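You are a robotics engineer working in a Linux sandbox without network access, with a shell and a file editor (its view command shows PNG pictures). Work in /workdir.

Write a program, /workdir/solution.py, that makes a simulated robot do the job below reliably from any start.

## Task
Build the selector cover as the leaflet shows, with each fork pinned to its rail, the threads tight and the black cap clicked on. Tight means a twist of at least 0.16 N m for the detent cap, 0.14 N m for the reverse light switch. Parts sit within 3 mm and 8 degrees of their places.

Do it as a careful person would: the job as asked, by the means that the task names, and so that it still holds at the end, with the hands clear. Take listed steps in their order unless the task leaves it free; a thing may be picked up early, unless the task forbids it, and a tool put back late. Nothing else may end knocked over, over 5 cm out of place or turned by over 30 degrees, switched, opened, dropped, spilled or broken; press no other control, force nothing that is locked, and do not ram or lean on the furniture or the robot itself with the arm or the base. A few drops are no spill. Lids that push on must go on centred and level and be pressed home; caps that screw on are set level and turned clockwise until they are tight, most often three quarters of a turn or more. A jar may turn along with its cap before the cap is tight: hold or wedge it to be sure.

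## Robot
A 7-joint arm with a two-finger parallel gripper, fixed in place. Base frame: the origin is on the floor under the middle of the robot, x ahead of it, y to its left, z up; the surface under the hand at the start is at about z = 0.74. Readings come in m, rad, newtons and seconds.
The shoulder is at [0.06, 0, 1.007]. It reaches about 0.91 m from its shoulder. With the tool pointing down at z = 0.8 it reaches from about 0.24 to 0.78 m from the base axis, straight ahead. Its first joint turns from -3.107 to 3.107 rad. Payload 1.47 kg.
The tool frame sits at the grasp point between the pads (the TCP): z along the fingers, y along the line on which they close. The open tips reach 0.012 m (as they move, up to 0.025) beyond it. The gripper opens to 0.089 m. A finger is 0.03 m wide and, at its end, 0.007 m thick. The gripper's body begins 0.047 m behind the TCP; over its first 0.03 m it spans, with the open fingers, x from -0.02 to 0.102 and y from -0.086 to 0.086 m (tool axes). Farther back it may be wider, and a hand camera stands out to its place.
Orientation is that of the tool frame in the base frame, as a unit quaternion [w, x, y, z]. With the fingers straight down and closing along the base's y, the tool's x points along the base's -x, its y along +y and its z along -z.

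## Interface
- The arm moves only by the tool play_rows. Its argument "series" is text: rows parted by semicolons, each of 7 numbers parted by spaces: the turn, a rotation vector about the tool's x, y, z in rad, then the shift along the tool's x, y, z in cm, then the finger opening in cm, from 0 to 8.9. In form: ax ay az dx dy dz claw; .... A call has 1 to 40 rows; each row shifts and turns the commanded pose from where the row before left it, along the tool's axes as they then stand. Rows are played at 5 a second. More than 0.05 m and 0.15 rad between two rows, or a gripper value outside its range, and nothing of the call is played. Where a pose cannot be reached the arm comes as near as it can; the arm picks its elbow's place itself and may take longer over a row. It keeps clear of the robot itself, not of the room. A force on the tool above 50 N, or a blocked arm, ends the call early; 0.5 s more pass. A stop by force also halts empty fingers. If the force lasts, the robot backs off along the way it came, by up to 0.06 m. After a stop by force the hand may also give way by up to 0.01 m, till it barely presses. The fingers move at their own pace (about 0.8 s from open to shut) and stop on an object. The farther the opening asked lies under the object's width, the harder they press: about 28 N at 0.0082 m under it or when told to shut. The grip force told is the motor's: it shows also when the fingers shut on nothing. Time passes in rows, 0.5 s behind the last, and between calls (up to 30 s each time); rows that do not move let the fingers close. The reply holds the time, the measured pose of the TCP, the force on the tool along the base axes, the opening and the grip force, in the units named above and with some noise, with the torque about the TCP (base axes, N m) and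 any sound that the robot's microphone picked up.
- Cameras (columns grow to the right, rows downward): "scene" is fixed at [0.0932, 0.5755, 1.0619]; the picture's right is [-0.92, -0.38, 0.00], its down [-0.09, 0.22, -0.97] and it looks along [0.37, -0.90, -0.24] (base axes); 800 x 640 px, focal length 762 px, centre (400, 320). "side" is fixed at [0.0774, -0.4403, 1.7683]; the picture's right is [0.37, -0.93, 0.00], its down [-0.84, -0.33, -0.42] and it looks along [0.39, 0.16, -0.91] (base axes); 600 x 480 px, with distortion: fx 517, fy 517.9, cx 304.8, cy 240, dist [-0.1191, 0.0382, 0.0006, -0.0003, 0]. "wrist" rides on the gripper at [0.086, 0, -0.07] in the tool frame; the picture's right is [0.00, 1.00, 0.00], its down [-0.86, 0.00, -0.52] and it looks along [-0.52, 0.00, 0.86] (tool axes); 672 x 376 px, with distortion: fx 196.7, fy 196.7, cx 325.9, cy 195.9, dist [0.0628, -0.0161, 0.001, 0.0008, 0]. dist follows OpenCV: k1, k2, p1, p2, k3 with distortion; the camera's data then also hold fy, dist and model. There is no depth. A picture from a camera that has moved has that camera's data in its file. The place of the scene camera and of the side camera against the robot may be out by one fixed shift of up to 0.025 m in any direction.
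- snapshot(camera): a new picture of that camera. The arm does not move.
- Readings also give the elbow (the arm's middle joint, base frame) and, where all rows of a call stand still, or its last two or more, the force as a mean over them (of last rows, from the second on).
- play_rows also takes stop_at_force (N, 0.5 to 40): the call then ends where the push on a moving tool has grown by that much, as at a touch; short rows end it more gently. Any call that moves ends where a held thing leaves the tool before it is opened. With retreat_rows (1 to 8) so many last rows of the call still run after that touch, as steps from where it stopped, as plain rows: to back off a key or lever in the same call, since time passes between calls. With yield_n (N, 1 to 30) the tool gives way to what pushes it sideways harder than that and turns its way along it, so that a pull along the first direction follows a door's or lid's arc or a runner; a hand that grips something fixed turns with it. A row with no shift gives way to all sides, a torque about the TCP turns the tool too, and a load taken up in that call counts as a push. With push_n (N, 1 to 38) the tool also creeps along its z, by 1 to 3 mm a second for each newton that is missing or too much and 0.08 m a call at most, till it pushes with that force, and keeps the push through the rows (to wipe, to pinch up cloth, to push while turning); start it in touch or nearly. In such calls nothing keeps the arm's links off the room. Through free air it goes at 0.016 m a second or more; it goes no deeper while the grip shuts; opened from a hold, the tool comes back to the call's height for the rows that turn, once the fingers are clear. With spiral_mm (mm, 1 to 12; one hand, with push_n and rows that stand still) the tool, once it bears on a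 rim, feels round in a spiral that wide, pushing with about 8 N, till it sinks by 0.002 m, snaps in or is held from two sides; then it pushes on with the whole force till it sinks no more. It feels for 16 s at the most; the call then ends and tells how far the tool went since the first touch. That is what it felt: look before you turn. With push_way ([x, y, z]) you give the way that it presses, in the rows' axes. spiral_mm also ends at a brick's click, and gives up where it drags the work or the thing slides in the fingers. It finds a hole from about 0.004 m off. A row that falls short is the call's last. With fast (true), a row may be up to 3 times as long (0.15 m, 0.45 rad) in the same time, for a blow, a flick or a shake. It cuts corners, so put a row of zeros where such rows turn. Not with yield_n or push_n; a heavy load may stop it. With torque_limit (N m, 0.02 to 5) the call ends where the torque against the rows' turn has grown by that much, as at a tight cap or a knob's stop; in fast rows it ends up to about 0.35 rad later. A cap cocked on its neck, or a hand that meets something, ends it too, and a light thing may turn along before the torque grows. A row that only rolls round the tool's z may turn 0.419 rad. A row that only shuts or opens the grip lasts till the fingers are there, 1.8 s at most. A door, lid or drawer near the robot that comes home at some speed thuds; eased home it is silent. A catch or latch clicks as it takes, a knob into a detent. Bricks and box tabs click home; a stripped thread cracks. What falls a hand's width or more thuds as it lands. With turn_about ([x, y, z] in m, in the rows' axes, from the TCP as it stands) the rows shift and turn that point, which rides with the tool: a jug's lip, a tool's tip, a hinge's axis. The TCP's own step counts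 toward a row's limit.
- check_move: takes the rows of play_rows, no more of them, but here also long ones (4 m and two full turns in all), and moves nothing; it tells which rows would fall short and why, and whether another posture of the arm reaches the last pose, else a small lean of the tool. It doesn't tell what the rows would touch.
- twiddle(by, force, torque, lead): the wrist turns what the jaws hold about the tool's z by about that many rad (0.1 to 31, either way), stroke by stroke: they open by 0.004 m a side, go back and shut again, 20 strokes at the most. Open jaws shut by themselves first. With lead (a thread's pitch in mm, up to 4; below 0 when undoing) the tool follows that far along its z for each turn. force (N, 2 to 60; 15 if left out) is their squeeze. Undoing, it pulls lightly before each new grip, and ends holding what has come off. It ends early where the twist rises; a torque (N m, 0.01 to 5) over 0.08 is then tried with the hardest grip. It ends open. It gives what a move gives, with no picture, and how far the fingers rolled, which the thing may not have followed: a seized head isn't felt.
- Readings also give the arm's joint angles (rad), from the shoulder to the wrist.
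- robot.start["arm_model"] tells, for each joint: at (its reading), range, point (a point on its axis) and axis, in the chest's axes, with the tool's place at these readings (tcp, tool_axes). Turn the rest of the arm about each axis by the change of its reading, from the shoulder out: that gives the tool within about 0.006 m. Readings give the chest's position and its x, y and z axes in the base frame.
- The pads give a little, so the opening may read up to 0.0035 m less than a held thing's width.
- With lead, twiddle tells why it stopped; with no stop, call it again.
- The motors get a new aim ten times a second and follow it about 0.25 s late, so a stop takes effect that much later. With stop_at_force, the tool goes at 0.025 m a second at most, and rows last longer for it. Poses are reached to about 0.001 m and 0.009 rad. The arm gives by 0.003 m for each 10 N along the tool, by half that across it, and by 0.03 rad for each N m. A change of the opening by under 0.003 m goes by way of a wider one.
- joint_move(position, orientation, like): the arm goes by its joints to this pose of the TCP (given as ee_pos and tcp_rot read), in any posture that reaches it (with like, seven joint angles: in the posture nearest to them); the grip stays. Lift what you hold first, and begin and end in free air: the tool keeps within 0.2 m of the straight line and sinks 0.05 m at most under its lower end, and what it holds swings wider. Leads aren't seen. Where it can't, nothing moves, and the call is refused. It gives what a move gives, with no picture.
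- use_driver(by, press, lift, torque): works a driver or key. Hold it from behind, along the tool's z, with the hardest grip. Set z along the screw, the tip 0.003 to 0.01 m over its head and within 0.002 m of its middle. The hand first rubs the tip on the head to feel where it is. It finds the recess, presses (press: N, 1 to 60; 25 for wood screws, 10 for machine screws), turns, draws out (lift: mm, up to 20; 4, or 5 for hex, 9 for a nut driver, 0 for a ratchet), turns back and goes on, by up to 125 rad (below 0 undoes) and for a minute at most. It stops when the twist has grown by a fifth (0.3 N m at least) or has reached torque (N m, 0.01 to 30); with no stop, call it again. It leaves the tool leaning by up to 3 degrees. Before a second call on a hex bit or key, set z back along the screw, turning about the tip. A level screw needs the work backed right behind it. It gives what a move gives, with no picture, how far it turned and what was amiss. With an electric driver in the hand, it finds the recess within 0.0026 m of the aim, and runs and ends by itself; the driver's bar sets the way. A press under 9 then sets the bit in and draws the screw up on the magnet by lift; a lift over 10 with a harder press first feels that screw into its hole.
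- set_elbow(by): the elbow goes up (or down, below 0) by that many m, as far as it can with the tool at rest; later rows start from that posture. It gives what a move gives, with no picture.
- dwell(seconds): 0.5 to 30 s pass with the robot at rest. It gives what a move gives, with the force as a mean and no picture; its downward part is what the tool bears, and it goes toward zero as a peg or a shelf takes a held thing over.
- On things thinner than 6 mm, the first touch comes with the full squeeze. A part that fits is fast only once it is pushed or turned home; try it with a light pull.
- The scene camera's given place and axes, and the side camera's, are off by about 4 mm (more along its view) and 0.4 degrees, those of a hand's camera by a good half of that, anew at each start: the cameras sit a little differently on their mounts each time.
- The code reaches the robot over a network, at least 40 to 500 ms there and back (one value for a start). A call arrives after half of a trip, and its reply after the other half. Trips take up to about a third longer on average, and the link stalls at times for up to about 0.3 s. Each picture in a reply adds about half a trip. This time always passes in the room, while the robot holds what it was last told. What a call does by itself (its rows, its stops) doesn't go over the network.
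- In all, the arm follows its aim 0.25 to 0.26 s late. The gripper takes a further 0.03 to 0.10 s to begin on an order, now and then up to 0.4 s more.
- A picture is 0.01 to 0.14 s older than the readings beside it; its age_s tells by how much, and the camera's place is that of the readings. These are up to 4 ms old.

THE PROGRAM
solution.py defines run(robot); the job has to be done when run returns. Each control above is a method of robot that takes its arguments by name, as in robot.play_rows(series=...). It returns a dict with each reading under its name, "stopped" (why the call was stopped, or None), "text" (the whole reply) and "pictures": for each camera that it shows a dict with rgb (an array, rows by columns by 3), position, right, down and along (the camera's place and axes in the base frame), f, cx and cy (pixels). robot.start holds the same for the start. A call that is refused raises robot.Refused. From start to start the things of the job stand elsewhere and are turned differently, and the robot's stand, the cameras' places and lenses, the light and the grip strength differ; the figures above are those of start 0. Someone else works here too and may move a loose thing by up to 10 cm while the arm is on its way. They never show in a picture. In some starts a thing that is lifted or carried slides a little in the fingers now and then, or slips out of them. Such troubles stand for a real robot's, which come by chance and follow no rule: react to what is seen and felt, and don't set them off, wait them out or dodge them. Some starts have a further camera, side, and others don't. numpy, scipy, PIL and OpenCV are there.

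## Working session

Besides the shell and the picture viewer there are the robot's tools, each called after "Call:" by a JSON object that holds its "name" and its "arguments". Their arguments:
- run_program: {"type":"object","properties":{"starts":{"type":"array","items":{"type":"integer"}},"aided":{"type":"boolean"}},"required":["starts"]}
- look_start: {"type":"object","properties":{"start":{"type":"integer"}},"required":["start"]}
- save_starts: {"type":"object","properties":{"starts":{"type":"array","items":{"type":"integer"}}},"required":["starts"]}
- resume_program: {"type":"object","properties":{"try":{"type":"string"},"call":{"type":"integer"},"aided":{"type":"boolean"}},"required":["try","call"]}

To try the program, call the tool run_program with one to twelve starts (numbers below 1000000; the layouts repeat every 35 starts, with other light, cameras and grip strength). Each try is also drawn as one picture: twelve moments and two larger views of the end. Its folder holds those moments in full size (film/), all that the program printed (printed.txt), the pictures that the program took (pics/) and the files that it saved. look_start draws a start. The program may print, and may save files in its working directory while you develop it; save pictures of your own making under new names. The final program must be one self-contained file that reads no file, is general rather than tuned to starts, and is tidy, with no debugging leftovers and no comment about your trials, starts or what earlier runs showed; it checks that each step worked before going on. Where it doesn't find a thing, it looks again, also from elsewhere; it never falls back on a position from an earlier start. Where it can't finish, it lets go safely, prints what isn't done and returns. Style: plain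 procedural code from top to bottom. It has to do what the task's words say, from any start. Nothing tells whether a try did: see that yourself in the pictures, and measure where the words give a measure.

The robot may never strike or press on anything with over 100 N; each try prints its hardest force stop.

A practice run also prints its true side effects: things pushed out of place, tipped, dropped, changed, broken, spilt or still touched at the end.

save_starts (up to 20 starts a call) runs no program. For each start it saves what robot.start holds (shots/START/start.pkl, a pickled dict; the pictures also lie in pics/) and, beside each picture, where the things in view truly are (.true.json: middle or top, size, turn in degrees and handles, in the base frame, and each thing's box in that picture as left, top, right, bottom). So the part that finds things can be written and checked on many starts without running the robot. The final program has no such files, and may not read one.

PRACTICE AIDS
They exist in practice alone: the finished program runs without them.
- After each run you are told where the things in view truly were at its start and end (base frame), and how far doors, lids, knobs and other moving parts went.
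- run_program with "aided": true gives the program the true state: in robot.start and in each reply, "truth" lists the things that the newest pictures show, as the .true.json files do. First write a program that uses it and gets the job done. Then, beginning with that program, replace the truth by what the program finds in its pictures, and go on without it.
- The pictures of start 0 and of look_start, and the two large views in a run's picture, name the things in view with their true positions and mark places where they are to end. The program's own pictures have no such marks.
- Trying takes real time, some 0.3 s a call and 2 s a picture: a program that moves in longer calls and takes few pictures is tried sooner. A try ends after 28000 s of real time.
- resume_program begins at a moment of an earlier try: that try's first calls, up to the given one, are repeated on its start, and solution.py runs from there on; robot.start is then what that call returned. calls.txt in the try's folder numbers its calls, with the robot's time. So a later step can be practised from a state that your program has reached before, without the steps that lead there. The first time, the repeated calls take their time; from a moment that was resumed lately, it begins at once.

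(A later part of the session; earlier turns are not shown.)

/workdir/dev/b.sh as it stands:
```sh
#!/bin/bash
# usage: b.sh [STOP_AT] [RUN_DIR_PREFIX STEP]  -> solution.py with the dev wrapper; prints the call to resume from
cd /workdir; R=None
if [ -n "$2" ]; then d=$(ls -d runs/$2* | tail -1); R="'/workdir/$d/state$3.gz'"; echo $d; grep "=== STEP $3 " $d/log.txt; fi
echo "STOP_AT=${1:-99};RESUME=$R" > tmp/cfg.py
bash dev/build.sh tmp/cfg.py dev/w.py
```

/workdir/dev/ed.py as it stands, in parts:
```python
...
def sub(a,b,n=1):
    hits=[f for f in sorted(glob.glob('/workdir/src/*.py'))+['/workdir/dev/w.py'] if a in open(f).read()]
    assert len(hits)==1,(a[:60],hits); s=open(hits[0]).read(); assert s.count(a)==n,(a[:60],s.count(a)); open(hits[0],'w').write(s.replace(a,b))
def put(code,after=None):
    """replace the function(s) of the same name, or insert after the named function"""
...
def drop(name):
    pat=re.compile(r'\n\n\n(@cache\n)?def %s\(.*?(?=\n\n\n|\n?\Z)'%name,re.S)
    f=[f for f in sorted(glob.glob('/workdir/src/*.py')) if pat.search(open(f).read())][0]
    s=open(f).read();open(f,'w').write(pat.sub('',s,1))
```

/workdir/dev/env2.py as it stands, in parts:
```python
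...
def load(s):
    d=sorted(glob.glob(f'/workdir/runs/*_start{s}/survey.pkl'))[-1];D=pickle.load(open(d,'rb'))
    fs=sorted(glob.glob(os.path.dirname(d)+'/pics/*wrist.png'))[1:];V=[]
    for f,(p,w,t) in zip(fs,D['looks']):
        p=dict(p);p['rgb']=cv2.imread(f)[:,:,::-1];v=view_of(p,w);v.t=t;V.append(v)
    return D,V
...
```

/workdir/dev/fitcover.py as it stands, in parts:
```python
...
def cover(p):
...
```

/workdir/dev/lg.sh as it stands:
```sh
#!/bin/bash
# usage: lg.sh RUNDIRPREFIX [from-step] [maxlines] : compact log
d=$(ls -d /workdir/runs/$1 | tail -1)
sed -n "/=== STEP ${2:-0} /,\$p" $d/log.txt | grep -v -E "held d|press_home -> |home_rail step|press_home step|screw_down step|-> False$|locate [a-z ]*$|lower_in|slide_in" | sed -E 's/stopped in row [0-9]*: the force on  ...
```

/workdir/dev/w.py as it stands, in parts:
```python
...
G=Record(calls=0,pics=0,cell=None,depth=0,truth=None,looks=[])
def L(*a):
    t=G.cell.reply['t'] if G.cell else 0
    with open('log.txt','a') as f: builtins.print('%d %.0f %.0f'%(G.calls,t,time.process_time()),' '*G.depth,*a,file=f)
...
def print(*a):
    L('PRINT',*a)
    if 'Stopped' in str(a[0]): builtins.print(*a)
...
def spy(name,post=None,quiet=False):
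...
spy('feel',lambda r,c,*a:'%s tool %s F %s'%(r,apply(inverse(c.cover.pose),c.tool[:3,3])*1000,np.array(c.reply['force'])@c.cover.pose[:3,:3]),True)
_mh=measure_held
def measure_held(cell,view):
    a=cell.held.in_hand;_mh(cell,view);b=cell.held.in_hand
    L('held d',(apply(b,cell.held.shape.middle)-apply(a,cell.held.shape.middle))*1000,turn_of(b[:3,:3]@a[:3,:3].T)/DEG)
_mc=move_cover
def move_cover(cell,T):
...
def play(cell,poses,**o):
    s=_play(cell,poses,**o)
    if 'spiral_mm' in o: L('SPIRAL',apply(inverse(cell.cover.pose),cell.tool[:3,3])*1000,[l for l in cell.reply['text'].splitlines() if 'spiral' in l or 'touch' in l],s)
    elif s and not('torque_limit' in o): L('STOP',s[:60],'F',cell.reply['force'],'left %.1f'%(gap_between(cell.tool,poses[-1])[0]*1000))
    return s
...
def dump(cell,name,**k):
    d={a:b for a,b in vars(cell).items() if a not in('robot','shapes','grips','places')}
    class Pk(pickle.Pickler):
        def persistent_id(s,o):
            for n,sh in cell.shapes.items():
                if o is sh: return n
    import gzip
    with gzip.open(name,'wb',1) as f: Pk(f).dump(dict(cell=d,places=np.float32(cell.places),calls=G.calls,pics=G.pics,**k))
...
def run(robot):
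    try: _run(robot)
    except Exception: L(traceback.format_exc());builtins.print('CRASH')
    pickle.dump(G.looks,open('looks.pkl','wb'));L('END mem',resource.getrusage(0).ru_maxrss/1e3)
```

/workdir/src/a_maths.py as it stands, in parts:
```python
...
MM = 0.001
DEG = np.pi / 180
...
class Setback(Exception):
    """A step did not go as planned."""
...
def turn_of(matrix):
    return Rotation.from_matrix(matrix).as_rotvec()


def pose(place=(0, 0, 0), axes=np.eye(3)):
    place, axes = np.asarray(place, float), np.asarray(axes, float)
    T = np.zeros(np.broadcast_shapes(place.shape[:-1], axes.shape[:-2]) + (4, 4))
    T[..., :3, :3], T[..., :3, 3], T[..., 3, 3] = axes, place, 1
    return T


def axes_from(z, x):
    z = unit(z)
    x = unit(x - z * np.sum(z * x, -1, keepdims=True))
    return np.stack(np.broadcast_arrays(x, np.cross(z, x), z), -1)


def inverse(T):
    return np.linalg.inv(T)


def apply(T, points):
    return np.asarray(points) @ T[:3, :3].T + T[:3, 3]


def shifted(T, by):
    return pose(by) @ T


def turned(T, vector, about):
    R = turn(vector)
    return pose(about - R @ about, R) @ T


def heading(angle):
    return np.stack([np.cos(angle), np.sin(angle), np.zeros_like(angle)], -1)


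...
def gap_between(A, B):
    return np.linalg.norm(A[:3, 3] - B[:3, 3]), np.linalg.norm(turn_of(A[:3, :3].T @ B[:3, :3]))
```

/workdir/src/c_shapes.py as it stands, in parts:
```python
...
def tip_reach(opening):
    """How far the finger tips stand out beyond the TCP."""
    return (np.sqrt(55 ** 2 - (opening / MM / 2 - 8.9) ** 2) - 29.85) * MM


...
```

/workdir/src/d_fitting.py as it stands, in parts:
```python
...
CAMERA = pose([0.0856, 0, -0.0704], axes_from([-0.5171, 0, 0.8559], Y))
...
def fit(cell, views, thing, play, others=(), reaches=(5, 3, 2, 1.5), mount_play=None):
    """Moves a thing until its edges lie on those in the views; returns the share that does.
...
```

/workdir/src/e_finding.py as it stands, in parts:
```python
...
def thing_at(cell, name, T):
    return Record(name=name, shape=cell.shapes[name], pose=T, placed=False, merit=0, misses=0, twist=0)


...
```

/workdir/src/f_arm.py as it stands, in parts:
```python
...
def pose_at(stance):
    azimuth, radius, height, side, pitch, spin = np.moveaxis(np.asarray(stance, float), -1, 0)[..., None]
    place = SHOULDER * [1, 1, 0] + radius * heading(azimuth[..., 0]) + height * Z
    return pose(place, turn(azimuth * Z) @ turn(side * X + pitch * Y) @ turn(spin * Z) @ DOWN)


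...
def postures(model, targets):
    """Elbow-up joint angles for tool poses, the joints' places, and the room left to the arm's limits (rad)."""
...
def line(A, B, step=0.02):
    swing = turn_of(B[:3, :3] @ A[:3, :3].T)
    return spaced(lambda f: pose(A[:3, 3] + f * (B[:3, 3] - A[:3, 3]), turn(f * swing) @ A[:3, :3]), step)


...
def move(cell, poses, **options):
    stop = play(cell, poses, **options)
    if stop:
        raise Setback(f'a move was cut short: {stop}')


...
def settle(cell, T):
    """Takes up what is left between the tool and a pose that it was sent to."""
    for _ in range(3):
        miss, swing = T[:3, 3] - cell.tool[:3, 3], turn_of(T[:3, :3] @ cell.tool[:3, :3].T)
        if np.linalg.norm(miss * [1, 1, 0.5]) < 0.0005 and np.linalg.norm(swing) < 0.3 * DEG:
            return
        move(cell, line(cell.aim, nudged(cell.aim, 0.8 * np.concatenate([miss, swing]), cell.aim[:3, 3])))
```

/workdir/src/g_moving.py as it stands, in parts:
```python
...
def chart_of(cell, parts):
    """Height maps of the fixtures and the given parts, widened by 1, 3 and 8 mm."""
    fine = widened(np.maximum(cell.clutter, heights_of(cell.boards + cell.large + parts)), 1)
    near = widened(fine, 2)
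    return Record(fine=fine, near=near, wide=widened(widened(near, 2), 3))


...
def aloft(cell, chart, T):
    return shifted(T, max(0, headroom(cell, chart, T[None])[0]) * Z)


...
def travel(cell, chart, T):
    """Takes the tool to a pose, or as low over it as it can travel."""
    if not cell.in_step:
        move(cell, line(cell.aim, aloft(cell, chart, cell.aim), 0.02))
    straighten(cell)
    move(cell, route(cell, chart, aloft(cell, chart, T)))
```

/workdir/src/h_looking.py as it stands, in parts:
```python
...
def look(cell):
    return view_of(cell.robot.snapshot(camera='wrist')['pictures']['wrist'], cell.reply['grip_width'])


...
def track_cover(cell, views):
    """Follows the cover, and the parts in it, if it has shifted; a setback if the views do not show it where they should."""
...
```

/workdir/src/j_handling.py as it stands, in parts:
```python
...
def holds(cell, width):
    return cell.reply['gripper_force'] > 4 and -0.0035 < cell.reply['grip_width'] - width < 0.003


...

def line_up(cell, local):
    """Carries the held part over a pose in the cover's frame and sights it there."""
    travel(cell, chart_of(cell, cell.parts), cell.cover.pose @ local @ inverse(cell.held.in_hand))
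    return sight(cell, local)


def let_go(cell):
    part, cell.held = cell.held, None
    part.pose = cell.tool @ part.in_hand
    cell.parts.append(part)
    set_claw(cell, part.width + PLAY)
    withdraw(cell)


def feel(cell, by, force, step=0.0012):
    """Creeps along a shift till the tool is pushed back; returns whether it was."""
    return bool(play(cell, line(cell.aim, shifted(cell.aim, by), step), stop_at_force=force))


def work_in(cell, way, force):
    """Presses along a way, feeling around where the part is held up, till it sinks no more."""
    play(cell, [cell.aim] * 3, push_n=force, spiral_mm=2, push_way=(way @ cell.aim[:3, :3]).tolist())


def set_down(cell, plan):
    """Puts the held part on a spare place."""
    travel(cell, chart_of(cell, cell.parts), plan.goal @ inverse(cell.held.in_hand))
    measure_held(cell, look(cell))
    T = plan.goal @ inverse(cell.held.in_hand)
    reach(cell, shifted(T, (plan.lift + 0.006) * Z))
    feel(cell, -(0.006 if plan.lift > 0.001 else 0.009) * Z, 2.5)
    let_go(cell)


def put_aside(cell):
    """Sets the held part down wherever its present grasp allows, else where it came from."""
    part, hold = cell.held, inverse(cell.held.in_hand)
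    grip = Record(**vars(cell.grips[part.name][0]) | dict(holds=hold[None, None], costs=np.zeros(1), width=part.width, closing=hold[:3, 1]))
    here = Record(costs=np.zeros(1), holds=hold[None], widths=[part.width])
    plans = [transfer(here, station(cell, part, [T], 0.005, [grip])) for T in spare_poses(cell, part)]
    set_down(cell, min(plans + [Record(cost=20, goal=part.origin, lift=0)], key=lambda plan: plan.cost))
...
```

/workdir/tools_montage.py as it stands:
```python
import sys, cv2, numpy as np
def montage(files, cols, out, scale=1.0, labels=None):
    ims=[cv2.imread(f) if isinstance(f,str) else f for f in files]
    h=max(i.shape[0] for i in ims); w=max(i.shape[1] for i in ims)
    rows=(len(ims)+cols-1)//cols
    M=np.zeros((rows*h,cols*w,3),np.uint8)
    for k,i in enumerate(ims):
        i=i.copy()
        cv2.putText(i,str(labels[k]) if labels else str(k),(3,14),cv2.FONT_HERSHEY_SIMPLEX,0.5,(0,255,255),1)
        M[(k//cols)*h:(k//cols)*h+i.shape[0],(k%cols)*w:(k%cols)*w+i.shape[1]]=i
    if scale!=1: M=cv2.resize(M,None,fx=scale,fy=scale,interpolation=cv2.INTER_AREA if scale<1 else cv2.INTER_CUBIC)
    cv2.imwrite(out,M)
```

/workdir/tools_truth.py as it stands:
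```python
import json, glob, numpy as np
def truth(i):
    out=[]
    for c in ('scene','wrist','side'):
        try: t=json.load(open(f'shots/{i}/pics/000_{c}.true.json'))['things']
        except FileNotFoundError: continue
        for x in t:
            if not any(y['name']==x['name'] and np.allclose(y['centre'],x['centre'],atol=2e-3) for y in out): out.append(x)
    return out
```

```bash
cd /workdir; python - <<'E'
import json,glob
f=sorted(glob.glob('shots/17/pics/*side.true.json')+glob.glob('shots/17/pics/*scene.true.json'))[0]
d=json.load(open(f))
for t in (d if isinstance(d,list) else d['things'])[:8]: print(str(t)[:330])
E
for d in runs/025_start*; do echo "## $d"; awk '/=== STEP/{s=$6" "$7} /SPIRAL/{print s": "$0}' $d/log.txt | sed -E 's/ +/ /g; s/the tool went since the first touch//' | cut -c1-150 | head -9; done
```

```text
{'name': 'selector cover', 'centre': [0.325, 0.434, 0.771], 'size': [0.23, 0.15, 0.062], 'yaw': 63.0, 'tilt': 0, 'foot_top_z': [0.74, 0.802], 'box': [232, 322, 423, 453]}
{'name': 'big shift fork', 'centre': [0.25, 0.641, 0.781], 'size': [0.056, 0.038, 0.063], 'yaw': 89.0, 'tilt': 0, 'foot_top_z': [0.75, 0.813], 'box': [258, 262, 288, 314]}
{'name': 'selector rail', 'centre': [0.015, 0.595, 0.757], 'size': [0.02, 0.155, 0.018], 'yaw': -16.0, 'tilt': 6, 'foot_top_z': [0.74, 0.773], 'box': [61, 296, 125, 368]}
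{'name': 'fork pin', 'centre': [0.152, 0.384, 0.757], 'size': [0.013, 0.013, 0.035], 'yaw': -18.0, 'tilt': 0, 'foot_top_z': [0.74, 0.775], 'box': [177, 392, 190, 421]}
{'name': 'detent plunger', 'centre': [0.11, 0.491, 0.769], 'size': [0.012, 0.012, 0.038], 'yaw': -85.0, 'tilt': 0, 'foot_top_z': [0.75, 0.787], 'box': [153, 341, 165, 369]}
{'name': 'detent spring', 'centre': [-0.023, 0.718, 0.748], 'size': [0.011, 0.011, 0.016], 'yaw': 58.0, 'tilt': 0, 'foot_top_z': [0.74, 0.756], 'box': [84, 290, 92, 301]}
{'name': 'small shift fork', 'centre': [0.591, 0.365, 0.773], 'size': [0.044, 0.038, 0.057], 'yaw': -83.0, 'tilt': 20, 'foot_top_z': [0.74, 0.807], 'box': [537, 357, 595, 414]}
{'name': 'selector rail', 'centre': [0.51, 0.114, 0.756], 'size': [0.02, 0.155, 0.018], 'yaw': -17.0, 'tilt': 0, 'foot_top_z': [0.747, 0.765], 'box': [536, 492, 562, 619]}
## runs/025_start0
0 big: 97 204 80 SPIRAL [-34.38 -26.51 60.5 ] [': [-0.0014, 0.0, -0.0034]'] stopped in row 3: it sank and bears again, or is held from two sides; the 
1 small: 125 254 82 SPIRAL [ 33.03 -27.83 60.9 ] [': [0.0, 0.0006, -0.0013]'] stopped in row 3: it sank and bears again, or is held from two sides; th
1 small: 133 274 82 SPIRAL [ 32.96 -29.58 60.8 ] [': [-0.0033, 0.0017, -0.0015]'] stopped in row 3: it sank and bears again, or is held from two sides
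1 small: 141 293 82 SPIRAL [ 32.8 -29.07 60.7 ] [': [-0.0018, 0.0028, -0.0015]'] stopped in row 3: it sank and bears again, or is held from two sides;
1 small: 151 313 83 SPIRAL [ 33.8 -29.27 61. ] [': [-0.0021, -0.0002, -0.0013]'] stopped in row 3: it sank and bears again, or is held from two sides;
1 small: 161 332 83 SPIRAL [ 33.24 -29.29 60.9 ] [': [-0.0019, 0.0007, -0.0009]'] stopped in row 3: it sank and bears again, or is held from two sides
1 small: 170 352 83 SPIRAL [ 33.53 -28.03 60.8 ] [': [0.0, 0.0011, -0.0014]'] stopped in row 3: it sank and bears again, or is held from two sides; th
## runs/025_start1
0 big: 104 203 57 SPIRAL [-34.61 -24.56 60.1 ] [': [-0.001, -0.0005, 0.0]'] None
1 small: 135 257 59 SPIRAL [ 34.03 -26.03 59.3 ] [': [0.0004, -0.0012, -0.0033]'] stopped in row 3: it sank and bears again, or is held from two sides
2 rail: 208 407 68 SPIRAL [ -31.69 -101.81 59.8 ] [': [0.0004, 0.0007, -0.0001]'] None
6 interlock: 413 725 83 SPIRAL [ 1.26 -52.78 60.7 ] [': [0.0002, -0.0009, -0.0175]'] stopped in row 3: it sank and bears again, or is held from two si
## runs/025_start2
0 big: 91 191 56 SPIRAL [-34.46 -26.54 58.9 ] [': [-0.001, 0.0002, -0.0034]'] stopped in row 3: it sank and bears again, or is held from two sides; th
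1 small: 122 252 58 SPIRAL [ 34.06 -26.5 60.5 ] [': [-0.0002, -0.0007, -0.0033]'] stopped in row 3: it sank and bears again, or is held from two sides
2 rail: 172 342 63 SPIRAL [ -36.43 -102.29 62.3 ] [': [0.026, 0.0279, 0.0032]'] stopped in row 3: it sank and bears again, or is held from two sides; 
3 rail: 222 431 68 SPIRAL [ 35.93 -102.02 60.1 ] [': [0.0272, 0.0266, 0.0025]'] stopped in row 3: it sank and bears again, or is held from two sides; 
14 breather: 861 1411 103 SPIRAL [ 92.5 -40.38 54.6 ] [': [-0.0005, -0.0004, -0.0061]'] stopped in row 3: it sank and bears again, or is held from two
## runs/025_start23
0 big: 110 216 137 SPIRAL [-33.31 -26.91 60.3 ] [': [-0.0014, -0.0011, -0.0034]'] stopped in row 3: it sank and bears again, or is held from two sides
2 rail: 243 442 155 SPIRAL [ -33.8 -101.31 59.1 ] [': [0.0158, -0.0413, -0.0001]'] stopped in row 3: it sank and bears again, or is held from two side
3 rail: 353 638 173 SPIRAL [ 33.84 -139.19 60.7 ] [': [0.0032, -0.0057, 0.0004]'] stopped in row 3: it sank and bears again, or is held from two sides
3 rail: 354 644 173 SPIRAL [ 33.19 -101.2 60.9 ] [': [0.0132, -0.0355, -0.0006]'] stopped in row 3: it sank and bears again, or is held from two sides
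4 pin: 384 692 176 SPIRAL [-32.88 -17.54 81.6 ] [': [-0.0018, 0.0016, -0.0174]'] stopped in row 3: it sank and bears again, or is held from two sides;
4 pin: 415 755 179 SPIRAL [-34.56 -19.68 94.2 ] [': [-0.0007, 0.0003, -0.0022]'] None
4 pin: 423 782 179 SPIRAL [-35.49 -14.88 86. ] [': [-0.0018, -0.0006, -0.0052]'] stopped in row 3: it sank and bears again, or is held from two sides;
4 pin: 433 813 179 SPIRAL [-37.04 -15.99 84.1 ] [': [0.0008, 0.0008, -0.0015]'] None
4 pin: 463 873 181 SPIRAL [-35.42 -26.36 88.2 ] [': [-0.001, 0.0004, -0.0012]'] None
## runs/025_start3
1 small: 142 276 77 SPIRAL [ 32.99 -26.01 60.2 ] [': [-0.0018, -0.0007, -0.0034]'] stopped in row 3: it sank and bears again, or is held from two side
3 rail: 273 537 91 SPIRAL [ 32.95 -136.78 58.6 ] [': [-0.0004, 0.0, 0.0005]'] None
3 rail: 274 554 91 SPIRAL [ 32.73 -136.84 59.6 ] [': [-0.0004, -0.0001, 0.0012]'] None
7 plunger: 397 754 102 SPIRAL [-34.2 50.61 87.2 ] [': [-0.0008, 0.0002, 0.0001]'] stopped in row 3: it sank and bears again, or is held from two sides
## runs/025_start5
2 rail: 191 348 80 SPIRAL [ -33.33 -101.84 61.2 ] [': [0.031, 0.0225, 0.0028]'] stopped in row 3: it sank and bears again, or is held from two sides; 
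3 rail: 240 436 84 SPIRAL [ 35.37 -102.15 60.6 ] [': [0.031, 0.0223, 0.0022]'] stopped in row 3: it sank and bears again, or is held from two sides; t
6 interlock: 338 599 95 SPIRAL [ 4.11 -53.7 68.6 ] [': [0.0005, -0.0016, -0.0014]'] stopped in row 3: it sank and bears again, or is held from two sid
6 interlock: 345 618 95 SPIRAL [ 4.24 -54.03 68.6 ] [': [0.0002, -0.0015, -0.0014]'] stopped in row 3: it sank and bears again, or is held from two si
6 interlock: 355 640 96 SPIRAL [ 3.76 -53.76 69.1 ] [': [-0.0002, -0.0007, -0.0005]'] stopped in row 3: it sank and bears again, or is held from two s
6 interlock: 365 664 96 SPIRAL [ 4.15 -53.51 68.5 ] [': [-0.0002, -0.0017, -0.0014]'] stopped in row 3: it sank and bears again, or is held from two s
6 interlock: 372 690 96 SPIRAL [ 4.42 -53.9 68.3 ] [': [-0.0001, -0.0016, -0.0013]'] None
6 interlock: 379 716 96 SPIRAL [ 4.2 -53.28 68.5 ] [': [0.0012, -0.0012, -0.0012]'] None
6 interlock: 386 742 97 SPIRAL [ 4.94 -53.19 68.1 ] [': [0.0006, -0.0004, -0.0006]'] None
## runs/025_start6
1 small: 148 288 73 SPIRAL [ 33.62 -27. 59.7 ] [': [-0.0021, 0.0012, -0.0034]'] None
2 rail: 246 461 85 SPIRAL [ -37.03 -101.59 59.1 ] [': [0.038, 0.0015, 0.0018]'] stopped in row 3: it sank and bears again, or is held from two sides; 
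3 rail: 296 554 90 SPIRAL [ 33.37 -101.5 63.2 ] [': [0.0381, 0.0, 0.0024]'] stopped in row 3: it sank and bears again, or is held from two sides; the 
4 pin: 323 617 92 SPIRAL [-33.19 -24.78 93.9 ] [': [-0.0001, 0.0005, -0.0061]'] None
4 pin: 333 639 93 SPIRAL [-32.32 -27.72 83.6 ] [': [-0.0021, -0.0005, -0.0081]'] stopped in row 3: it sank and bears again, or is held from two sides;
4 pin: 341 666 93 SPIRAL [-36.05 -21.94 85.3 ] [': [0.002, 0.0033, -0.0079]'] None
4 pin: 351 697 93 SPIRAL [-34.17 -25.91 79.7 ] [': [0.0009, 0.0014, -0.0021]'] None
## runs/025_start7
1 small: 136 239 69 SPIRAL [ 34.28 -27.31 59.7 ] [': [-0.0015, -0.0016, -0.0033]'] stopped in row 3: it sank and bears again, or is held from two side
2 rail: 184 316 73 SPIRAL [ -32.66 -139.99 61.2 ] [': [0.0054, 0.0036, 0.0021]'] stopped in row 3: it sank and bears again, or is held from two sides;
2 rail: 185 322 73 SPIRAL [ -32. -102.16 61.3 ] [': [0.0275, 0.0264, 0.0012]'] stopped in row 3: it sank and bears again, or is held from two sides; t
3 rail: 282 489 88 SPIRAL [ 33.93 -139.72 60.3 ] [': [0.0051, 0.0039, 0.0016]'] stopped in row 3: it sank and bears again, or is held from two sides; 
3 rail: 283 506 88 SPIRAL [ 33.28 -101.47 61.3 ] [': [0.0267, 0.0276, 0.0026]'] stopped in row 3: it sank and bears again, or is held from two sides; 
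```

```bash
cd /workdir; bash dev/lg.sh 025_start0 1 22; bash dev/lg.sh 025_start5 6 50 | cut -c1-130
```

```text
105 215 81 === STEP 1 small fork
111 222 81 locate -> <small fork [397 -459 740.] tilt 0 m0.65>
111 222 81 next_move -> <plan c1.4 lift 0.0 hold [-1.8 0 35.19] r[110.4 110.4 29.58]>
111 222 81 pick_up
116 234 82 shut_on -> w 24.4 f 28 F [0.3, -0.8, -0.2]
124 248 82 STOP force F [0.1, 0.1, -0.3] left 5.5
124 248 82 feel -> True tool [33.74 -26.67 62 ] F [-0.11 0.09 -0.3 ]
125 254 82 SPIRAL [33.03 -27.83 60.9 ] ['the tool went since the first touch: [0.0, 0.0006, -0.0013]'] stopped in row 3: it sank and bears a
132 264 82 STOP force F [-0.9, -0.2, 0.1] left 6.4
132 264 82 feel -> True tool [34.12 -26.48 62.4 ] F [0.27 -0.88 0.1 ]
133 274 82 SPIRAL [32.96 -29.58 60.8 ] ['the tool went since the first touch: [-0.0033, 0.0017, -0.0015]'] stopped in row 3: it sank and bea
140 284 82 STOP force F [-0.3, -0.1, 0.1] left 5.0
140 284 82 feel -> True tool [35.52 -26.75 62.4 ] F [0.12 -0.29 0.1 ]
141 293 82 SPIRAL [32.8 -29.07 60.7 ] ['the tool went since the first touch: [-0.0018, 0.0028, -0.0015]'] stopped in row 3: it sank and bear
150 305 83 STOP force F [-0.2, 0.3, 1.2] left 6.1
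150 305 83 feel -> True tool [33.47 -27.59 61.9 ] F [-0.28 -0.22 1.2 ]
151 313 83 SPIRAL [33.8 -29.27 61 ] ['the tool went since the first touch: [-0.0021, -0.0002, -0.0013]'] stopped in row 3: it sank and bears
160 324 83 STOP force F [0.1, 0.5, 0.5] left 5.6
160 324 83 feel -> True tool [33.22 -26.48 61.7 ] F [-0.51 0.06 0.5 ]
161 332 83 SPIRAL [33.24 -29.29 60.9 ] ['the tool went since the first touch: [-0.0019, 0.0007, -0.0009]'] stopped in row 3: it sank and bea
169 342 83 STOP force F [0.2, -0.4, -0.8] left 5.9
169 342 83 feel -> True tool [34.83 -27.93 62.4 ] F [0.38 0.23 -0.8 ]
318 558 94 === STEP 6 interlock
324 568 95 locate -> <interlock [300 732 747.] tilt 90 m0.69>
324 568 95 next_move -> <plan c2.8 lift 0.0 hold [-32.38 -0 8.12] r[-45.26 47.58 -78.4 ]>
324 568 95 pick_up
331 580 95 shut_on -> w 13.5 f 19 F [-0.9, 0.5, 0.1]
337 591 95 STOP force F [0.9, -1.2, -0.2] left 9.5
337 591 95 feel -> True tool [2.52 -53.45 70.1 ] F [1.5 -0.04 -0.2 ]
338 599 95 SPIRAL [4.11 -53.7 68.6 ] ['the tool went since the first touch: [0.0005, -0.0016, -0.0014]'] stopped in row 3: it sank
344 609 95 STOP force F [-0.2, -0.6, -0.2] left 9.5
344 609 95 feel -> True tool [2.91 -52.97 70 ] F [0.34 -0.53 -0.2 ]
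345 618 95 SPIRAL [4.24 -54.03 68.6 ] ['the tool went since the first touch: [0.0002, -0.0015, -0.0014]'] stopped in row 3: it san
354 629 96 STOP force F [1.3, 0.4, 0.4] left 8.8
354 629 96 feel -> True tool [3.37 -53.45 69.6 ] F [0.5 1.27 0.4 ]
355 640 96 SPIRAL [3.76 -53.76 69.1 ] ['the tool went since the first touch: [-0.0002, -0.0007, -0.0005]'] stopped in row 3: it sa
364 651 96 STOP force F [1.1, 0.5, -0.6] left 8.5
364 651 96 feel -> True tool [2.73 -52.25 69.8 ] F [0.29 1.17 -0.6 ]
365 664 96 SPIRAL [4.15 -53.51 68.5 ] ['the tool went since the first touch: [-0.0002, -0.0017, -0.0014]'] stopped in row 3: it sa
371 673 96 STOP force F [0.4, 0.2, 0.5] left 9.2
371 673 96 feel -> True tool [3.52 -52.79 69.5 ] F [0.09 0.44 0.5 ]
372 690 96 SPIRAL [4.42 -53.9 68.3 ] ['the tool went since the first touch: [-0.0001, -0.0016, -0.0013]'] None
378 698 96 STOP force F [0.1, 0.2, -0.8] left 9.7
378 698 96 feel -> True tool [2.84 -53.22 69.9 ] F [-0.09 0.2 -0.8 ]
379 716 96 SPIRAL [4.2 -53.28 68.5 ] ['the tool went since the first touch: [0.0012, -0.0012, -0.0012]'] None
385 725 97 STOP force F [-0.6, 1.0, 0.5] left 8.5
385 725 97 feel -> True tool [4.16 -53.2 68.7 ] F [-1.16 0.15 0.5 ]
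386 742 97 SPIRAL [4.94 -53.19 68.1 ] ['the tool went since the first touch: [0.0006, -0.0004, -0.0006]'] None
393 752 97 STOP force F [0.6, -1.0, -0.3] left 9.2
393 752 97 feel -> True tool [3.41 -52.69 69.3 ] F [1.16 -0.15 -0.3 ]
394 764 97 SPIRAL [5.59 -53.66 67.4 ] ['the tool went since the first touch: [0.0004, -0.0024, -0.0019]'] stopped in row 3: it san
403 773 97 STOP force F [-0.6, -0.3, -0.4] left 19.8
403 773 97 feel -> True tool [3.68 -51.75 79.9 ] F [-0.14 -0.66 -0.4 ]
404 776 97 SPIRAL [4.37 -52.81 68.8 ] ['the tool went since the first touch: [-0.0005, -0.0018, -0.0111]'] stopped in row 3: it sa
412 786 97 STOP force F [2.4, 0.5, 0.5] left 9.8
412 786 97 feel -> True tool [3.53 -53.52 69.5 ] F [1.1 2.19 0.5 ]
413 797 97 SPIRAL [5.11 -53.63 68.5 ] ['the tool went since the first touch: [0.001, -0.0013, -0.0009]'] stopped in row 3: it sank
413 797 97 PRINT interlock: the interlock does not go into its seat
413 797 97 recover
414 799 97 put_aside
414 799 98 set_down <plan c0.5 lift 0.0 hold [-31.55 -0.04 7.55] r[-44.66 47.02 -78.65]>
423 811 98 STOP force F [0.9, 0.1, 0.2] left 3.2
423 811 98 feel -> True tool [97.4 -240.8 30 ] F [0.48 0.77 0.2 ]
434 824 99 locate -> <interlock [364 277 747.] tilt 90 m0.74>
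434 824 99 next_move -> <plan c0.2 lift 0.0 hold [-27 0 20.12] r[-66.5 71.02 -66.5 ]>
434 824 99 pick_up
438 832 99 shut_on -> w 13.5 f 23 F [0.2, -0.2, -0.2]
446 846 100 STOP force F [0.2, -0.3, 0.5] left 2.9
446 846 100 feel -> True tool [0.22 -52.74 59.9 ] F [0.36 -0.03 0.5 ]
454 854 100 inspect -> [0.06 0.3 0.36] r[-0.01 -0.3 -93.15]
454 854 100 === STEP 7 plunger
460 861 101 locate -> <plunger [421 196 739.] tilt 1 m0.58>
```

```bash
cd /workdir; ls runs/025_start5; grep -E "^ *(372|379|191) " runs/025_start5/calls.txt | cut -c1-400; cat runs/025_start5/printed.txt | head -20; grep "held d" runs/025_start0/log.txt | cut -c1-100 | head -12
```

```text
calls.txt
film
film.png
log.txt
looks.pkl
pics
printed.txt
solution.py
state0.gz
state1.gz
state10.gz
state11.gz
state2.gz
state3.gz
state4.gz
state5.gz
state6.gz
state7.gz
state8.gz
state9.gz
survey0.pkl
191 347.6 s play_rows
372 689.9 s play_rows
379 715.7 s play_rows
Stopped: the cap could not be fitted. Not done: cap, cap, switch, breather.
91 187 80   held d [-0.62  0.12 -0.31] [ 0.13 -0.06  0.09]
119 240 82   held d [0.34 0.04 0.14] [ 0.04 -0.32  0.04]
129 258 82   held d [ 0.03  0.03 -0.02] [ 0.03 -0.13  0.04]
137 277 82   held d [ 0.02  0.03 -0.01] [ 0.03 -0.06  0.03]
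145 297 83   held d [-0.    0.02  0.  ] [ 0.02 -0.04  0.02]
155 316 83   held d [0.   0.01 0.02] [-0.    0.11  0.03]
165 335 83   held d [-0.    0.01  0.03] [-0.    0.07  0.02]
174 356 83   held d [0.07 0.   0.08] [-0.   -0.03  0.  ]
180 365 84     held d [-0.1  -0.   -0.07] [-0.   -0.07 -0.  ]
186 373 85     held d [-0.   -0.   -0.01] [ 0.   -0.04  0.  ]
192 380 86     held d [-0.01 -0.   -0.01] [-0.   -0.04  0.  ]
198 388 87     held d [ 0.11 -0.    0.08] [ 0.   -0.01 -0.  ]
```

```bash
cd /workdir; cat > tmp/e1.py <<'E'
exec(open('dev/ed.py').read())
put('''
def descend(cell, T):
    """Lowers the tool straight down to a pose and sets it there exactly; returns False where it touches on the way."""
    over = shifted(T, max(0, cell.aim[2, 3] - T[2, 3]) * Z)
    if max(gap_between(cell.aim, over)) > 0.002:
        move(cell, line(cell.aim, over))
    if play(cell, line(cell.aim, T, 0.004), stop_at_force=3):
        return gap_between(cell.tool, T)[0] < 0.003
    settle(cell, T)
    return True


def reach(cell, T):
    if not descend(cell, T):
        raise Setback('the hand met something on its way down')
''',after='reach')
put('''
def hanging(cell, views, slide=0, swing=0):
    """Fits the held part in the tool's frame, from where a slide (mm) and a swing (degrees) between the pads would leave it."""
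    part, sag, moved = cell.held, axes_from(Y, -cell.tool[2, :3]), bool(slide or swing)
    errors = [(0.5 + 2 * moved) * MM, (0.5 + 0.3 * moved) * MM, 0.15 * MM, 0.3 * DEG, 0.3 * DEG, (0.7 + 4 * moved) * DEG]
    frame = np.kron(np.eye(2), sag)
    swung = turned(part.in_hand, swing * DEG * Y, (tip_reach(part.width) - 0.005) * Z)
    guess = thing_at(cell, part.name, shifted(swung, slide * MM * sag[:, 0]))
    support = fit(cell, [Record(**vars(view) | {'stated': CAMERA}) for view in views], guess,
                  frame @ np.diag(np.square(errors)) @ frame.T, reaches=(3, 2, 1.5, 1.5))
    guess.evidence = (support - 0.45) * guess.outline / len(views) if support else -np.inf
    return guess


def measure_held(cell):
    """Looks at the held part against three backgrounds; returns the views. A part that has swung far is a setback."""
    part, chart, here = cell.held, chart_of(cell, cell.parts), cell.aim
    views = [look(cell)]
    for by in ((12, 12, 0), (-6, -16, 0)):
        move(cell, line(cell.aim, aloft(cell, chart, here @ pose(np.array(by) * MM))))
        views.append(look(cell))
    if not holds(cell, part.width):
        raise Setback(f'the {part.name} is no longer between the fingers')
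    steady = hanging(cell, views)
    guesses = [hanging(cell, views, slide) for slide in (2.5, 5, 8)]
    guesses += [hanging(cell, views, 1, side * swing) for swing in (7, 15, 25, 37, 50, 70) for side in (-1, 1)]
    best = max(guesses, key=lambda guess: guess.evidence)
    before, part.in_hand = part.in_hand, (best if best.evidence > steady.evidence + 15 else steady).pose
    part.pose = cell.tool @ part.in_hand
    if gap_between(before, part.in_hand)[1] > 10 * DEG:
        raise Setback(f'the {part.name} has swung between the fingers')
    return views
''',after='pick_up')
drop('sight')
put('''
def line_up(cell, local):
    """Carries the held part over a pose in the cover's frame and looks at both; returns the tool pose that puts it there."""
    travel(cell, chart_of(cell, cell.parts), cell.cover.pose @ local @ inverse(cell.held.in_hand))
    track_cover(cell, measure_held(cell))
    return cell.cover.pose @ local @ inverse(cell.held.in_hand)


def wiggle(cell, way, force):
    """Presses lightly along a way, feeling around in a widening spiral; returns whether the tool sank."""
    start, angles = cell.tool[:3, 3], np.sqrt(np.arange(61) * 11.0)
    spiral = 0.08 * MM * angles[:, None] * heading(angles) @ axes_from(way, cell.tool[:3, 1]).T
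    for first in range(0, 60, 4):
        play(cell, [shifted(cell.aim, by - spiral[first]) for by in spiral[first + 1:first + 5]],
             push_n=force, push_way=(way @ cell.aim[:3, :3]).tolist())
        if (cell.tool[:3, 3] - start) @ way > 0.002:
            return True
    return False


def set_down(cell, plan):
    """Puts the held part on a spare place, and lets go where it is felt to bear."""
    travel(cell, chart_of(cell, cell.parts), plan.goal @ inverse(cell.held.in_hand))
    measure_held(cell)
    if descend(cell, shifted(plan.goal @ inverse(cell.held.in_hand), (plan.lift + 0.006) * Z)):
        feel(cell, -(0.006 if plan.lift > 0.001 else 0.009) * Z, 2.5)
    let_go(cell)


def lower_in(cell, step, plan):
    """Lowers the held part into its seat, feeling around where the part is held up."""
    local = inverse(cell.cover.pose) @ plan.goal
    for _ in range(3):
        T = line_up(cell, local)
        reach(cell, shifted(T, (step.depth + 0.004) * Z))
        for _ in range(3):
            feel(cell, (T[2, 3] + (plan.lift if plan.lift > 0.0005 else -0.002) - cell.tool[2, 3]) * Z, 3.5, 0.001)
            if cell.tool[2, 3] - T[2, 3] < plan.lift + step.leeway:
                return let_go(cell)
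            if not wiggle(cell, -Z, 3):
                break
    raise Setback(f'the {step.name} does not go into its seat')
''',after='line_up')
sub('''_mh=measure_held
def measure_held(cell,view):
    a=cell.held.in_hand;_mh(cell,view);b=cell.held.in_hand
    L('held d',(apply(b,cell.held.shape.middle)-apply(a,cell.held.shape.middle))*1000,turn_of(b[:3,:3]@a[:3,:3].T)/DEG)
''','''_mh=measure_held;_hg=hanging;G.hyp=[];G.held=[]
TN={'big fork':'big shift fork','small fork':'small shift fork','rail':'selector rail','pin':'fork pin','plunger':'detent plunger','spring':'detent spring','interlock':'interlock plunger','cap':'detent cap','switch':'reverse light switch','breather':'breather cap'}
def hanging(c,v,*a):
    g=_hg(c,v,*a);G.hyp.append((g.evidence,a));return g
def true_of(p,T):
    m=apply(T,p.shape.middle);ts=[t for t in (G.truth or []) if t['name']==TN[p.name] and 'centre' in t]
    return min(ts,key=lambda t:np.linalg.norm(t['centre']-m)) if ts else None
def measure_held(cell):
    p=cell.held;a=p.in_hand;G.hyp=[]
    try: return _mh(cell)
    finally:
        b=p.in_hand;m=p.shape.middle;t=true_of(p,cell.tool@b)
        if G.hyp:
            e,h=max(G.hyp[1:]);G.held.append(dict(call=G.calls,pics=G.pics,name=p.name,before=a,after=b,width=p.width,tool=cell.tool,truth=t,hyp=G.hyp))
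            L('held d',((apply(b,m)-apply(a,m))*1000).round(1),'sw %.1f'%(turn_of(b[:3,:3]@a[:3,:3].T)[1]/DEG),'ev %.0f alt %+.0f'%(G.hyp[0][0],e-G.hyp[0][0]),h,
              *(['TRUE',((apply(inverse(cell.tool),np.array(t['centre']))-apply(b,m))*1000).round(1),'tilt',t.get('tilt'),'vs %.0f'%(np.arccos(np.clip((cell.tool@b)[2,2],-1,1))/DEG)] if t else []))
G.wig=[]
def _w(r,c,*a):
    m='%s n%d %s'%(r,len(G.wig),np.array(G.wig[-3:]).round(1).tolist());G.wig=[];return m
spy('wiggle',_w,True)
''')
sub('''    if 'spiral_mm' in o: L(''','''    if 'push_n' in o and 'spiral_mm' not in o: G.wig.append([*apply(inverse(cell.cover.pose),cell.tool[:3,3])*1000,*np.array(cell.reply['force'])@cell.cover.pose[:3,:3]])
    if 'spiral_mm' in o: L('F',cell.reply['force'])
    if 'spiral_mm' in o: L(''')
sub("pickle.dump(G.looks,open('looks.pkl','wb'))","pickle.dump(G.held,open('held.pkl','wb'));pickle.dump(G.looks,open('looks.pkl','wb'))")
E
python tmp/e1.py; sed -i 's/np.array(G.wig\[-3:\])/np.array(G.wig[-WIG:])/' dev/w.py; sed -i 's/^G.wig=\[\]/G.wig=[];WIG=15/' dev/w.py; grep -n "def reach" -A3 src/j_handling.py; bash dev/b.sh 2 025_start0 1
```

```text
5:def reach(cell, T):
6-    if not descend(cell, T):
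7-        raise Setback('the hand met something on its way down')
8-
runs/025_start0
105 215 81  === STEP 1 small fork
built 2039 lines
```

Call:
{"name": "resume_program", "arguments": {"try": "runs/025_start0", "call": 105, "aided": true}}

```text
start 0: the program ran to its end; ended at 278 s after 39 calls; force stops 0; side effects: none; picture: runs/026_start0/film.png
truly, at the start (base frame, m): selector cover middle [0.524, -0.335, 0.771], turned -94.0 degrees; big shift fork middle [0.374, 0.118, 0.771], turned 179.0 degrees; selector rail middle [0.392, -0.044, 0.758], turned -177.0 degrees; fork pin middle [0.276, 0.034, 0.747], turned -2.0 degrees; detent plunger middle [0.417, -0.405, 0.759], turned -94.0 degrees; detent spring middle [0.361, 0.08, 0.745], turned -180.0 degrees; small shift fork middle [0.397, -0.458, 0.768], turned 12.0 degrees; selector rail middle [0.477, -0.623, 0.758], turned 32.0 degrees; fork pin middle [0.361, -0.389, 0.757], turned -102.0 degrees; detent plunger middle [0.598, -0.59, 0.759], turned -85.0 degrees; detent spring middle [0.271, -0.334, 0.748], turned 165.0 degrees; interlock plunger middle [0.589, -0.046, 0.747], turned 62.0 degrees; detent cap middle [0.291, -0.217, 0.759], turned -177.0 degrees; detent cap middle [0.5, -0.497, 0.769], turned -38.0 degrees; reverse light switch middle [0.292, -0.395, 0.76], turned 119.0 degrees; breather cap middle [0.38, -0.35, 0.747], turned 86.0 degrees
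truly, at the end (base frame, m): selector cover middle [0.524, -0.335, 0.771], turned -94.0 degrees; big shift fork middle [0.515, -0.3, 0.799], turned -95.0 degrees; selector rail middle [0.392, -0.044, 0.758], turned -177.0 degrees; fork pin middle [0.276, 0.034, 0.747], turned -2.0 degrees; detent plunger middle [0.417, -0.405, 0.759], turned -94.0 degrees; detent spring middle [0.361, 0.08, 0.745], turned -180.0 degrees; small shift fork middle [0.51, -0.368, 0.796], turned -94.0 degrees; selector rail middle [0.477, -0.623, 0.758], turned 32.0 degrees; fork pin middle [0.361, -0.389, 0.757], turned -102.0 degrees; detent plunger middle [0.598, -0.59, 0.759], turned -85.0 degrees; detent spring middle [0.271, -0.334, 0.748], turned 165.0 degrees; interlock plunger middle [0.589, -0.046, 0.747], turned 62.0 degrees; detent cap middle [0.291, -0.217, 0.759], turned -177.0 degrees; detent cap middle [0.5, -0.497, 0.769], turned -38.0 degrees; reverse light switch middle [0.292, -0.395, 0.76], turned 119.0 degrees; breather cap middle [0.38, -0.35, 0.747], turned 86.0 degrees
Stopped: dev stop. Not done: rail, rail, pin, pin, interlock, plunger, plunger, spring, spring, cap, cap, switch, breather.
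```

```bash
cd /workdir; cat runs/026_start0/log.txt | cut -c1-700
```

```text
105 215 2  === STEP 1 small fork
105 215 2  locate small fork
111 223 3  locate -> <small fork [ 397. -459.  740.] tilt 0 m0.64>
111 223 3  next_move -> <plan c1.4 lift 0.0 hold [-1.8   0.   35.19] r[110.4  110.4   29.58]>
111 223 3  pick_up <small fork [ 397. -459.  740.] tilt 0 m0.64> <plan c1.4 lift 0.0 hold [-1.8   0.   35.19] r[110.4  110.4   29.58]>
114 232 3   STOP stopped in row 15: the force on the tool changed by as much  F [0.3, 0.5, -0.3] left 2.1
115 234 3   shut_on -> w 24.1 f 22 F [-0.6, 0.8, -0.5]
116 236 3  lower_in step:small fork <plan c1.4 lift 0.0 hold [-1.8   0.   35.19] r[110.4  110.4   29.58]>
124 245 4   held d [0.5 0.1 0.2] sw -0.6 ev 160 alt -1 (2.5,) TRUE [ 0.4 -0.3  0.5] tilt 0 vs 1
128 255 4    STOP stopped in row 9: the force on the tool changed by as much a F [-0.1, -0.4, 0.3] left 5.6
128 255 4   feel -> True tool [ 32.94 -28.31  63.7 ] F [ 0.41 -0.07  0.3 ]
134 264 4   wiggle -> True n6 [[33.0, -28.3, 63.5, -0.7, -1.3, 3.5], [33.1, -29.1, 63.4, 0.9, 0.4, 2.7], [33.1, -28.5, 63.7, 0.2, -1.0, 3.0], [33.5, -29.2, 63.5, 0.2, 0.3, 2.1], [33.2, -29.7, 63.5, 1.0, 0.3, 2.8], [33.3, -29.6, 60.7, 0.9, -2.8, 3.1]]
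135 266 4    STOP stopped in row 3: the force on the tool changed by as much a F [-2.6, -1.7, 0.9] left 2.3
135 266 4   feel -> True tool [ 33.25 -29.59  60.7 ] F [ 1.9  -2.46  0.9 ]
143 276 4  inspect -> [-0.46  0.31 -0.2 ] r[ 0.08 -0.09 -0.02]
143 276 4  press_home step:small fork <small fork [ 511. -368.  767.] tilt 0 m0.64> [ 510. -369.  768.] tilt 0
143 276 4  press_home -> True
143 276 4  === STEP 2 rail
143 276 4  PRINT Stopped: dev stop. Not done: rail, rail, pin, pin, interlock, plunger, plunger, spring, spring, cap, cap, switch, breather.
144 278 4  END mem 161.456
```

```bash
cd /workdir; cat dev/env.py | head -20; cat > tmp/r1.py <<'E'
exec(open('/workdir/dev/env.py').read())
st=pickle.load(open('/workdir/shots/5/start.pkl','rb'));m=st['arm_model'];print(m['range'])
for s in ([0,0.72,0.8,0,0,0],[0,0.70,0.8,0,0,0],[0,0.71,0.87,0,0,0],[0.91,0.73,0.81,0.25,-0.07,1.31],[0.91,0.73,0.87,0.25,-0.07,1.31],[0.91,0.73,0.87,0,-0.15,1.31],[0.91,0.73,0.87,0,-0.26,1.31],[0.95,0.66,0.86,0.07,0.25,2.87],[0.95,0.66,0.8,0.07,0.25,2.87]):
    j,p,r=postures(m,pose_at(s)[None]);print(s,j.round(2),r.round(2))
E
python tmp/r1.py; grep -h "out of reach" runs/02[0-9]*/log.txt | cut -c1-150 | head
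```

```text
import sys,glob,json,pickle,time,os
sys.path.insert(0,'/workdir');sys.path.insert(0,'/workdir/dev')
for _f in sorted(glob.glob('/workdir/src/*.py')): exec(compile(open(_f).read(),_f,'exec'))
np.set_printoptions(precision=4,suppress=True,linewidth=200)
from tools_montage import montage
from tools_truth import truth
import cam as _cam
def pkview(path,opening=0.0887):
    r=pickle.load(open(path,'rb')); return view_of(list(r['pictures'].values())[0],opening)
def fview(path,opening=0.0887): return view_of(_cam.load(path),opening)
def survey(s):
    d=pickle.load(open(f'/workdir/runs/008_start{s}/survey.pkl','rb'))
    fs=sorted(glob.glob(f'/workdir/runs/008_start{s}/pics/*wrist.png'))[1:]
    out=[]
    for f,(tag,p,_,_,claw) in zip(fs,d['views']):
        p=dict(p);p['rgb']=cv2.imread(f)[:,:,::-1];v=view_of(p,0.0887);v.tag=tag;out.append(v)
    return out
def overlay(cell,view,things,scale=3,pad=15,others=(),box_=None,col=(0,0,255),draw=True):
    px=np.vstack([pixels_of(cell,view,apply(t.pose,t.shape.corners)) for t in things])
    h,w=view.rgb.shape[:2]
[[-3.05433, 3.05433], [-2.02458, 2.05949], [-3.05433, 3.05433], [-0.05236, 3.15905], [-3.05433, 3.05433], [-1.65806, 3.10669], [-3.05433, 3.05433]]
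[0, 0.72, 0.8, 0, 0, 0] [[ 0.    1.22 -0.    0.61  0.    1.31 -0.  ]] [0.06]
[0, 0.7, 0.8, 0, 0, 0] [[ 0.    1.04 -0.    0.94  0.    1.16 -0.  ]] [0.39]
[0, 0.71, 0.87, 0, 0, 0] [[ 0.    1.08 -0.    0.66  0.    1.4  -0.  ]] [0.11]
[0.91, 0.73, 0.81, 0.25, -0.07, 1.31] [[ 0.8   1.16  0.08  0.71  0.19  1.22 -1.45]] [0.16]
[0.91, 0.73, 0.87, 0.25, -0.07, 1.31] [[ 0.81  1.16  0.07  0.55  0.19  1.38 -1.42]] [-0.]
[0.91, 0.73, 0.87, 0, -0.15, 1.31] [[ 0.91  0.95 -0.    0.94  0.    1.1  -1.31]] [0.39]
[0.91, 0.73, 0.87, 0, -0.26, 1.31] [[ 0.91  0.82 -0.    1.19  0.    0.86 -1.31]] [0.64]
[0.95, 0.66, 0.86, 0.07, 0.25, 2.87] [[ 0.92  1.33  0.04  0.2   0.03  1.86 -2.88]] [-1.]
[0.95, 0.66, 0.8, 0.07, 0.25, 2.87] [[ 0.92  1.3   0.03  0.44  0.04  1.66 -2.89]] [-0.11]
882 1446 104  STOP out of reach F [-0.1, -0.2, -0.6] left 16.9
```

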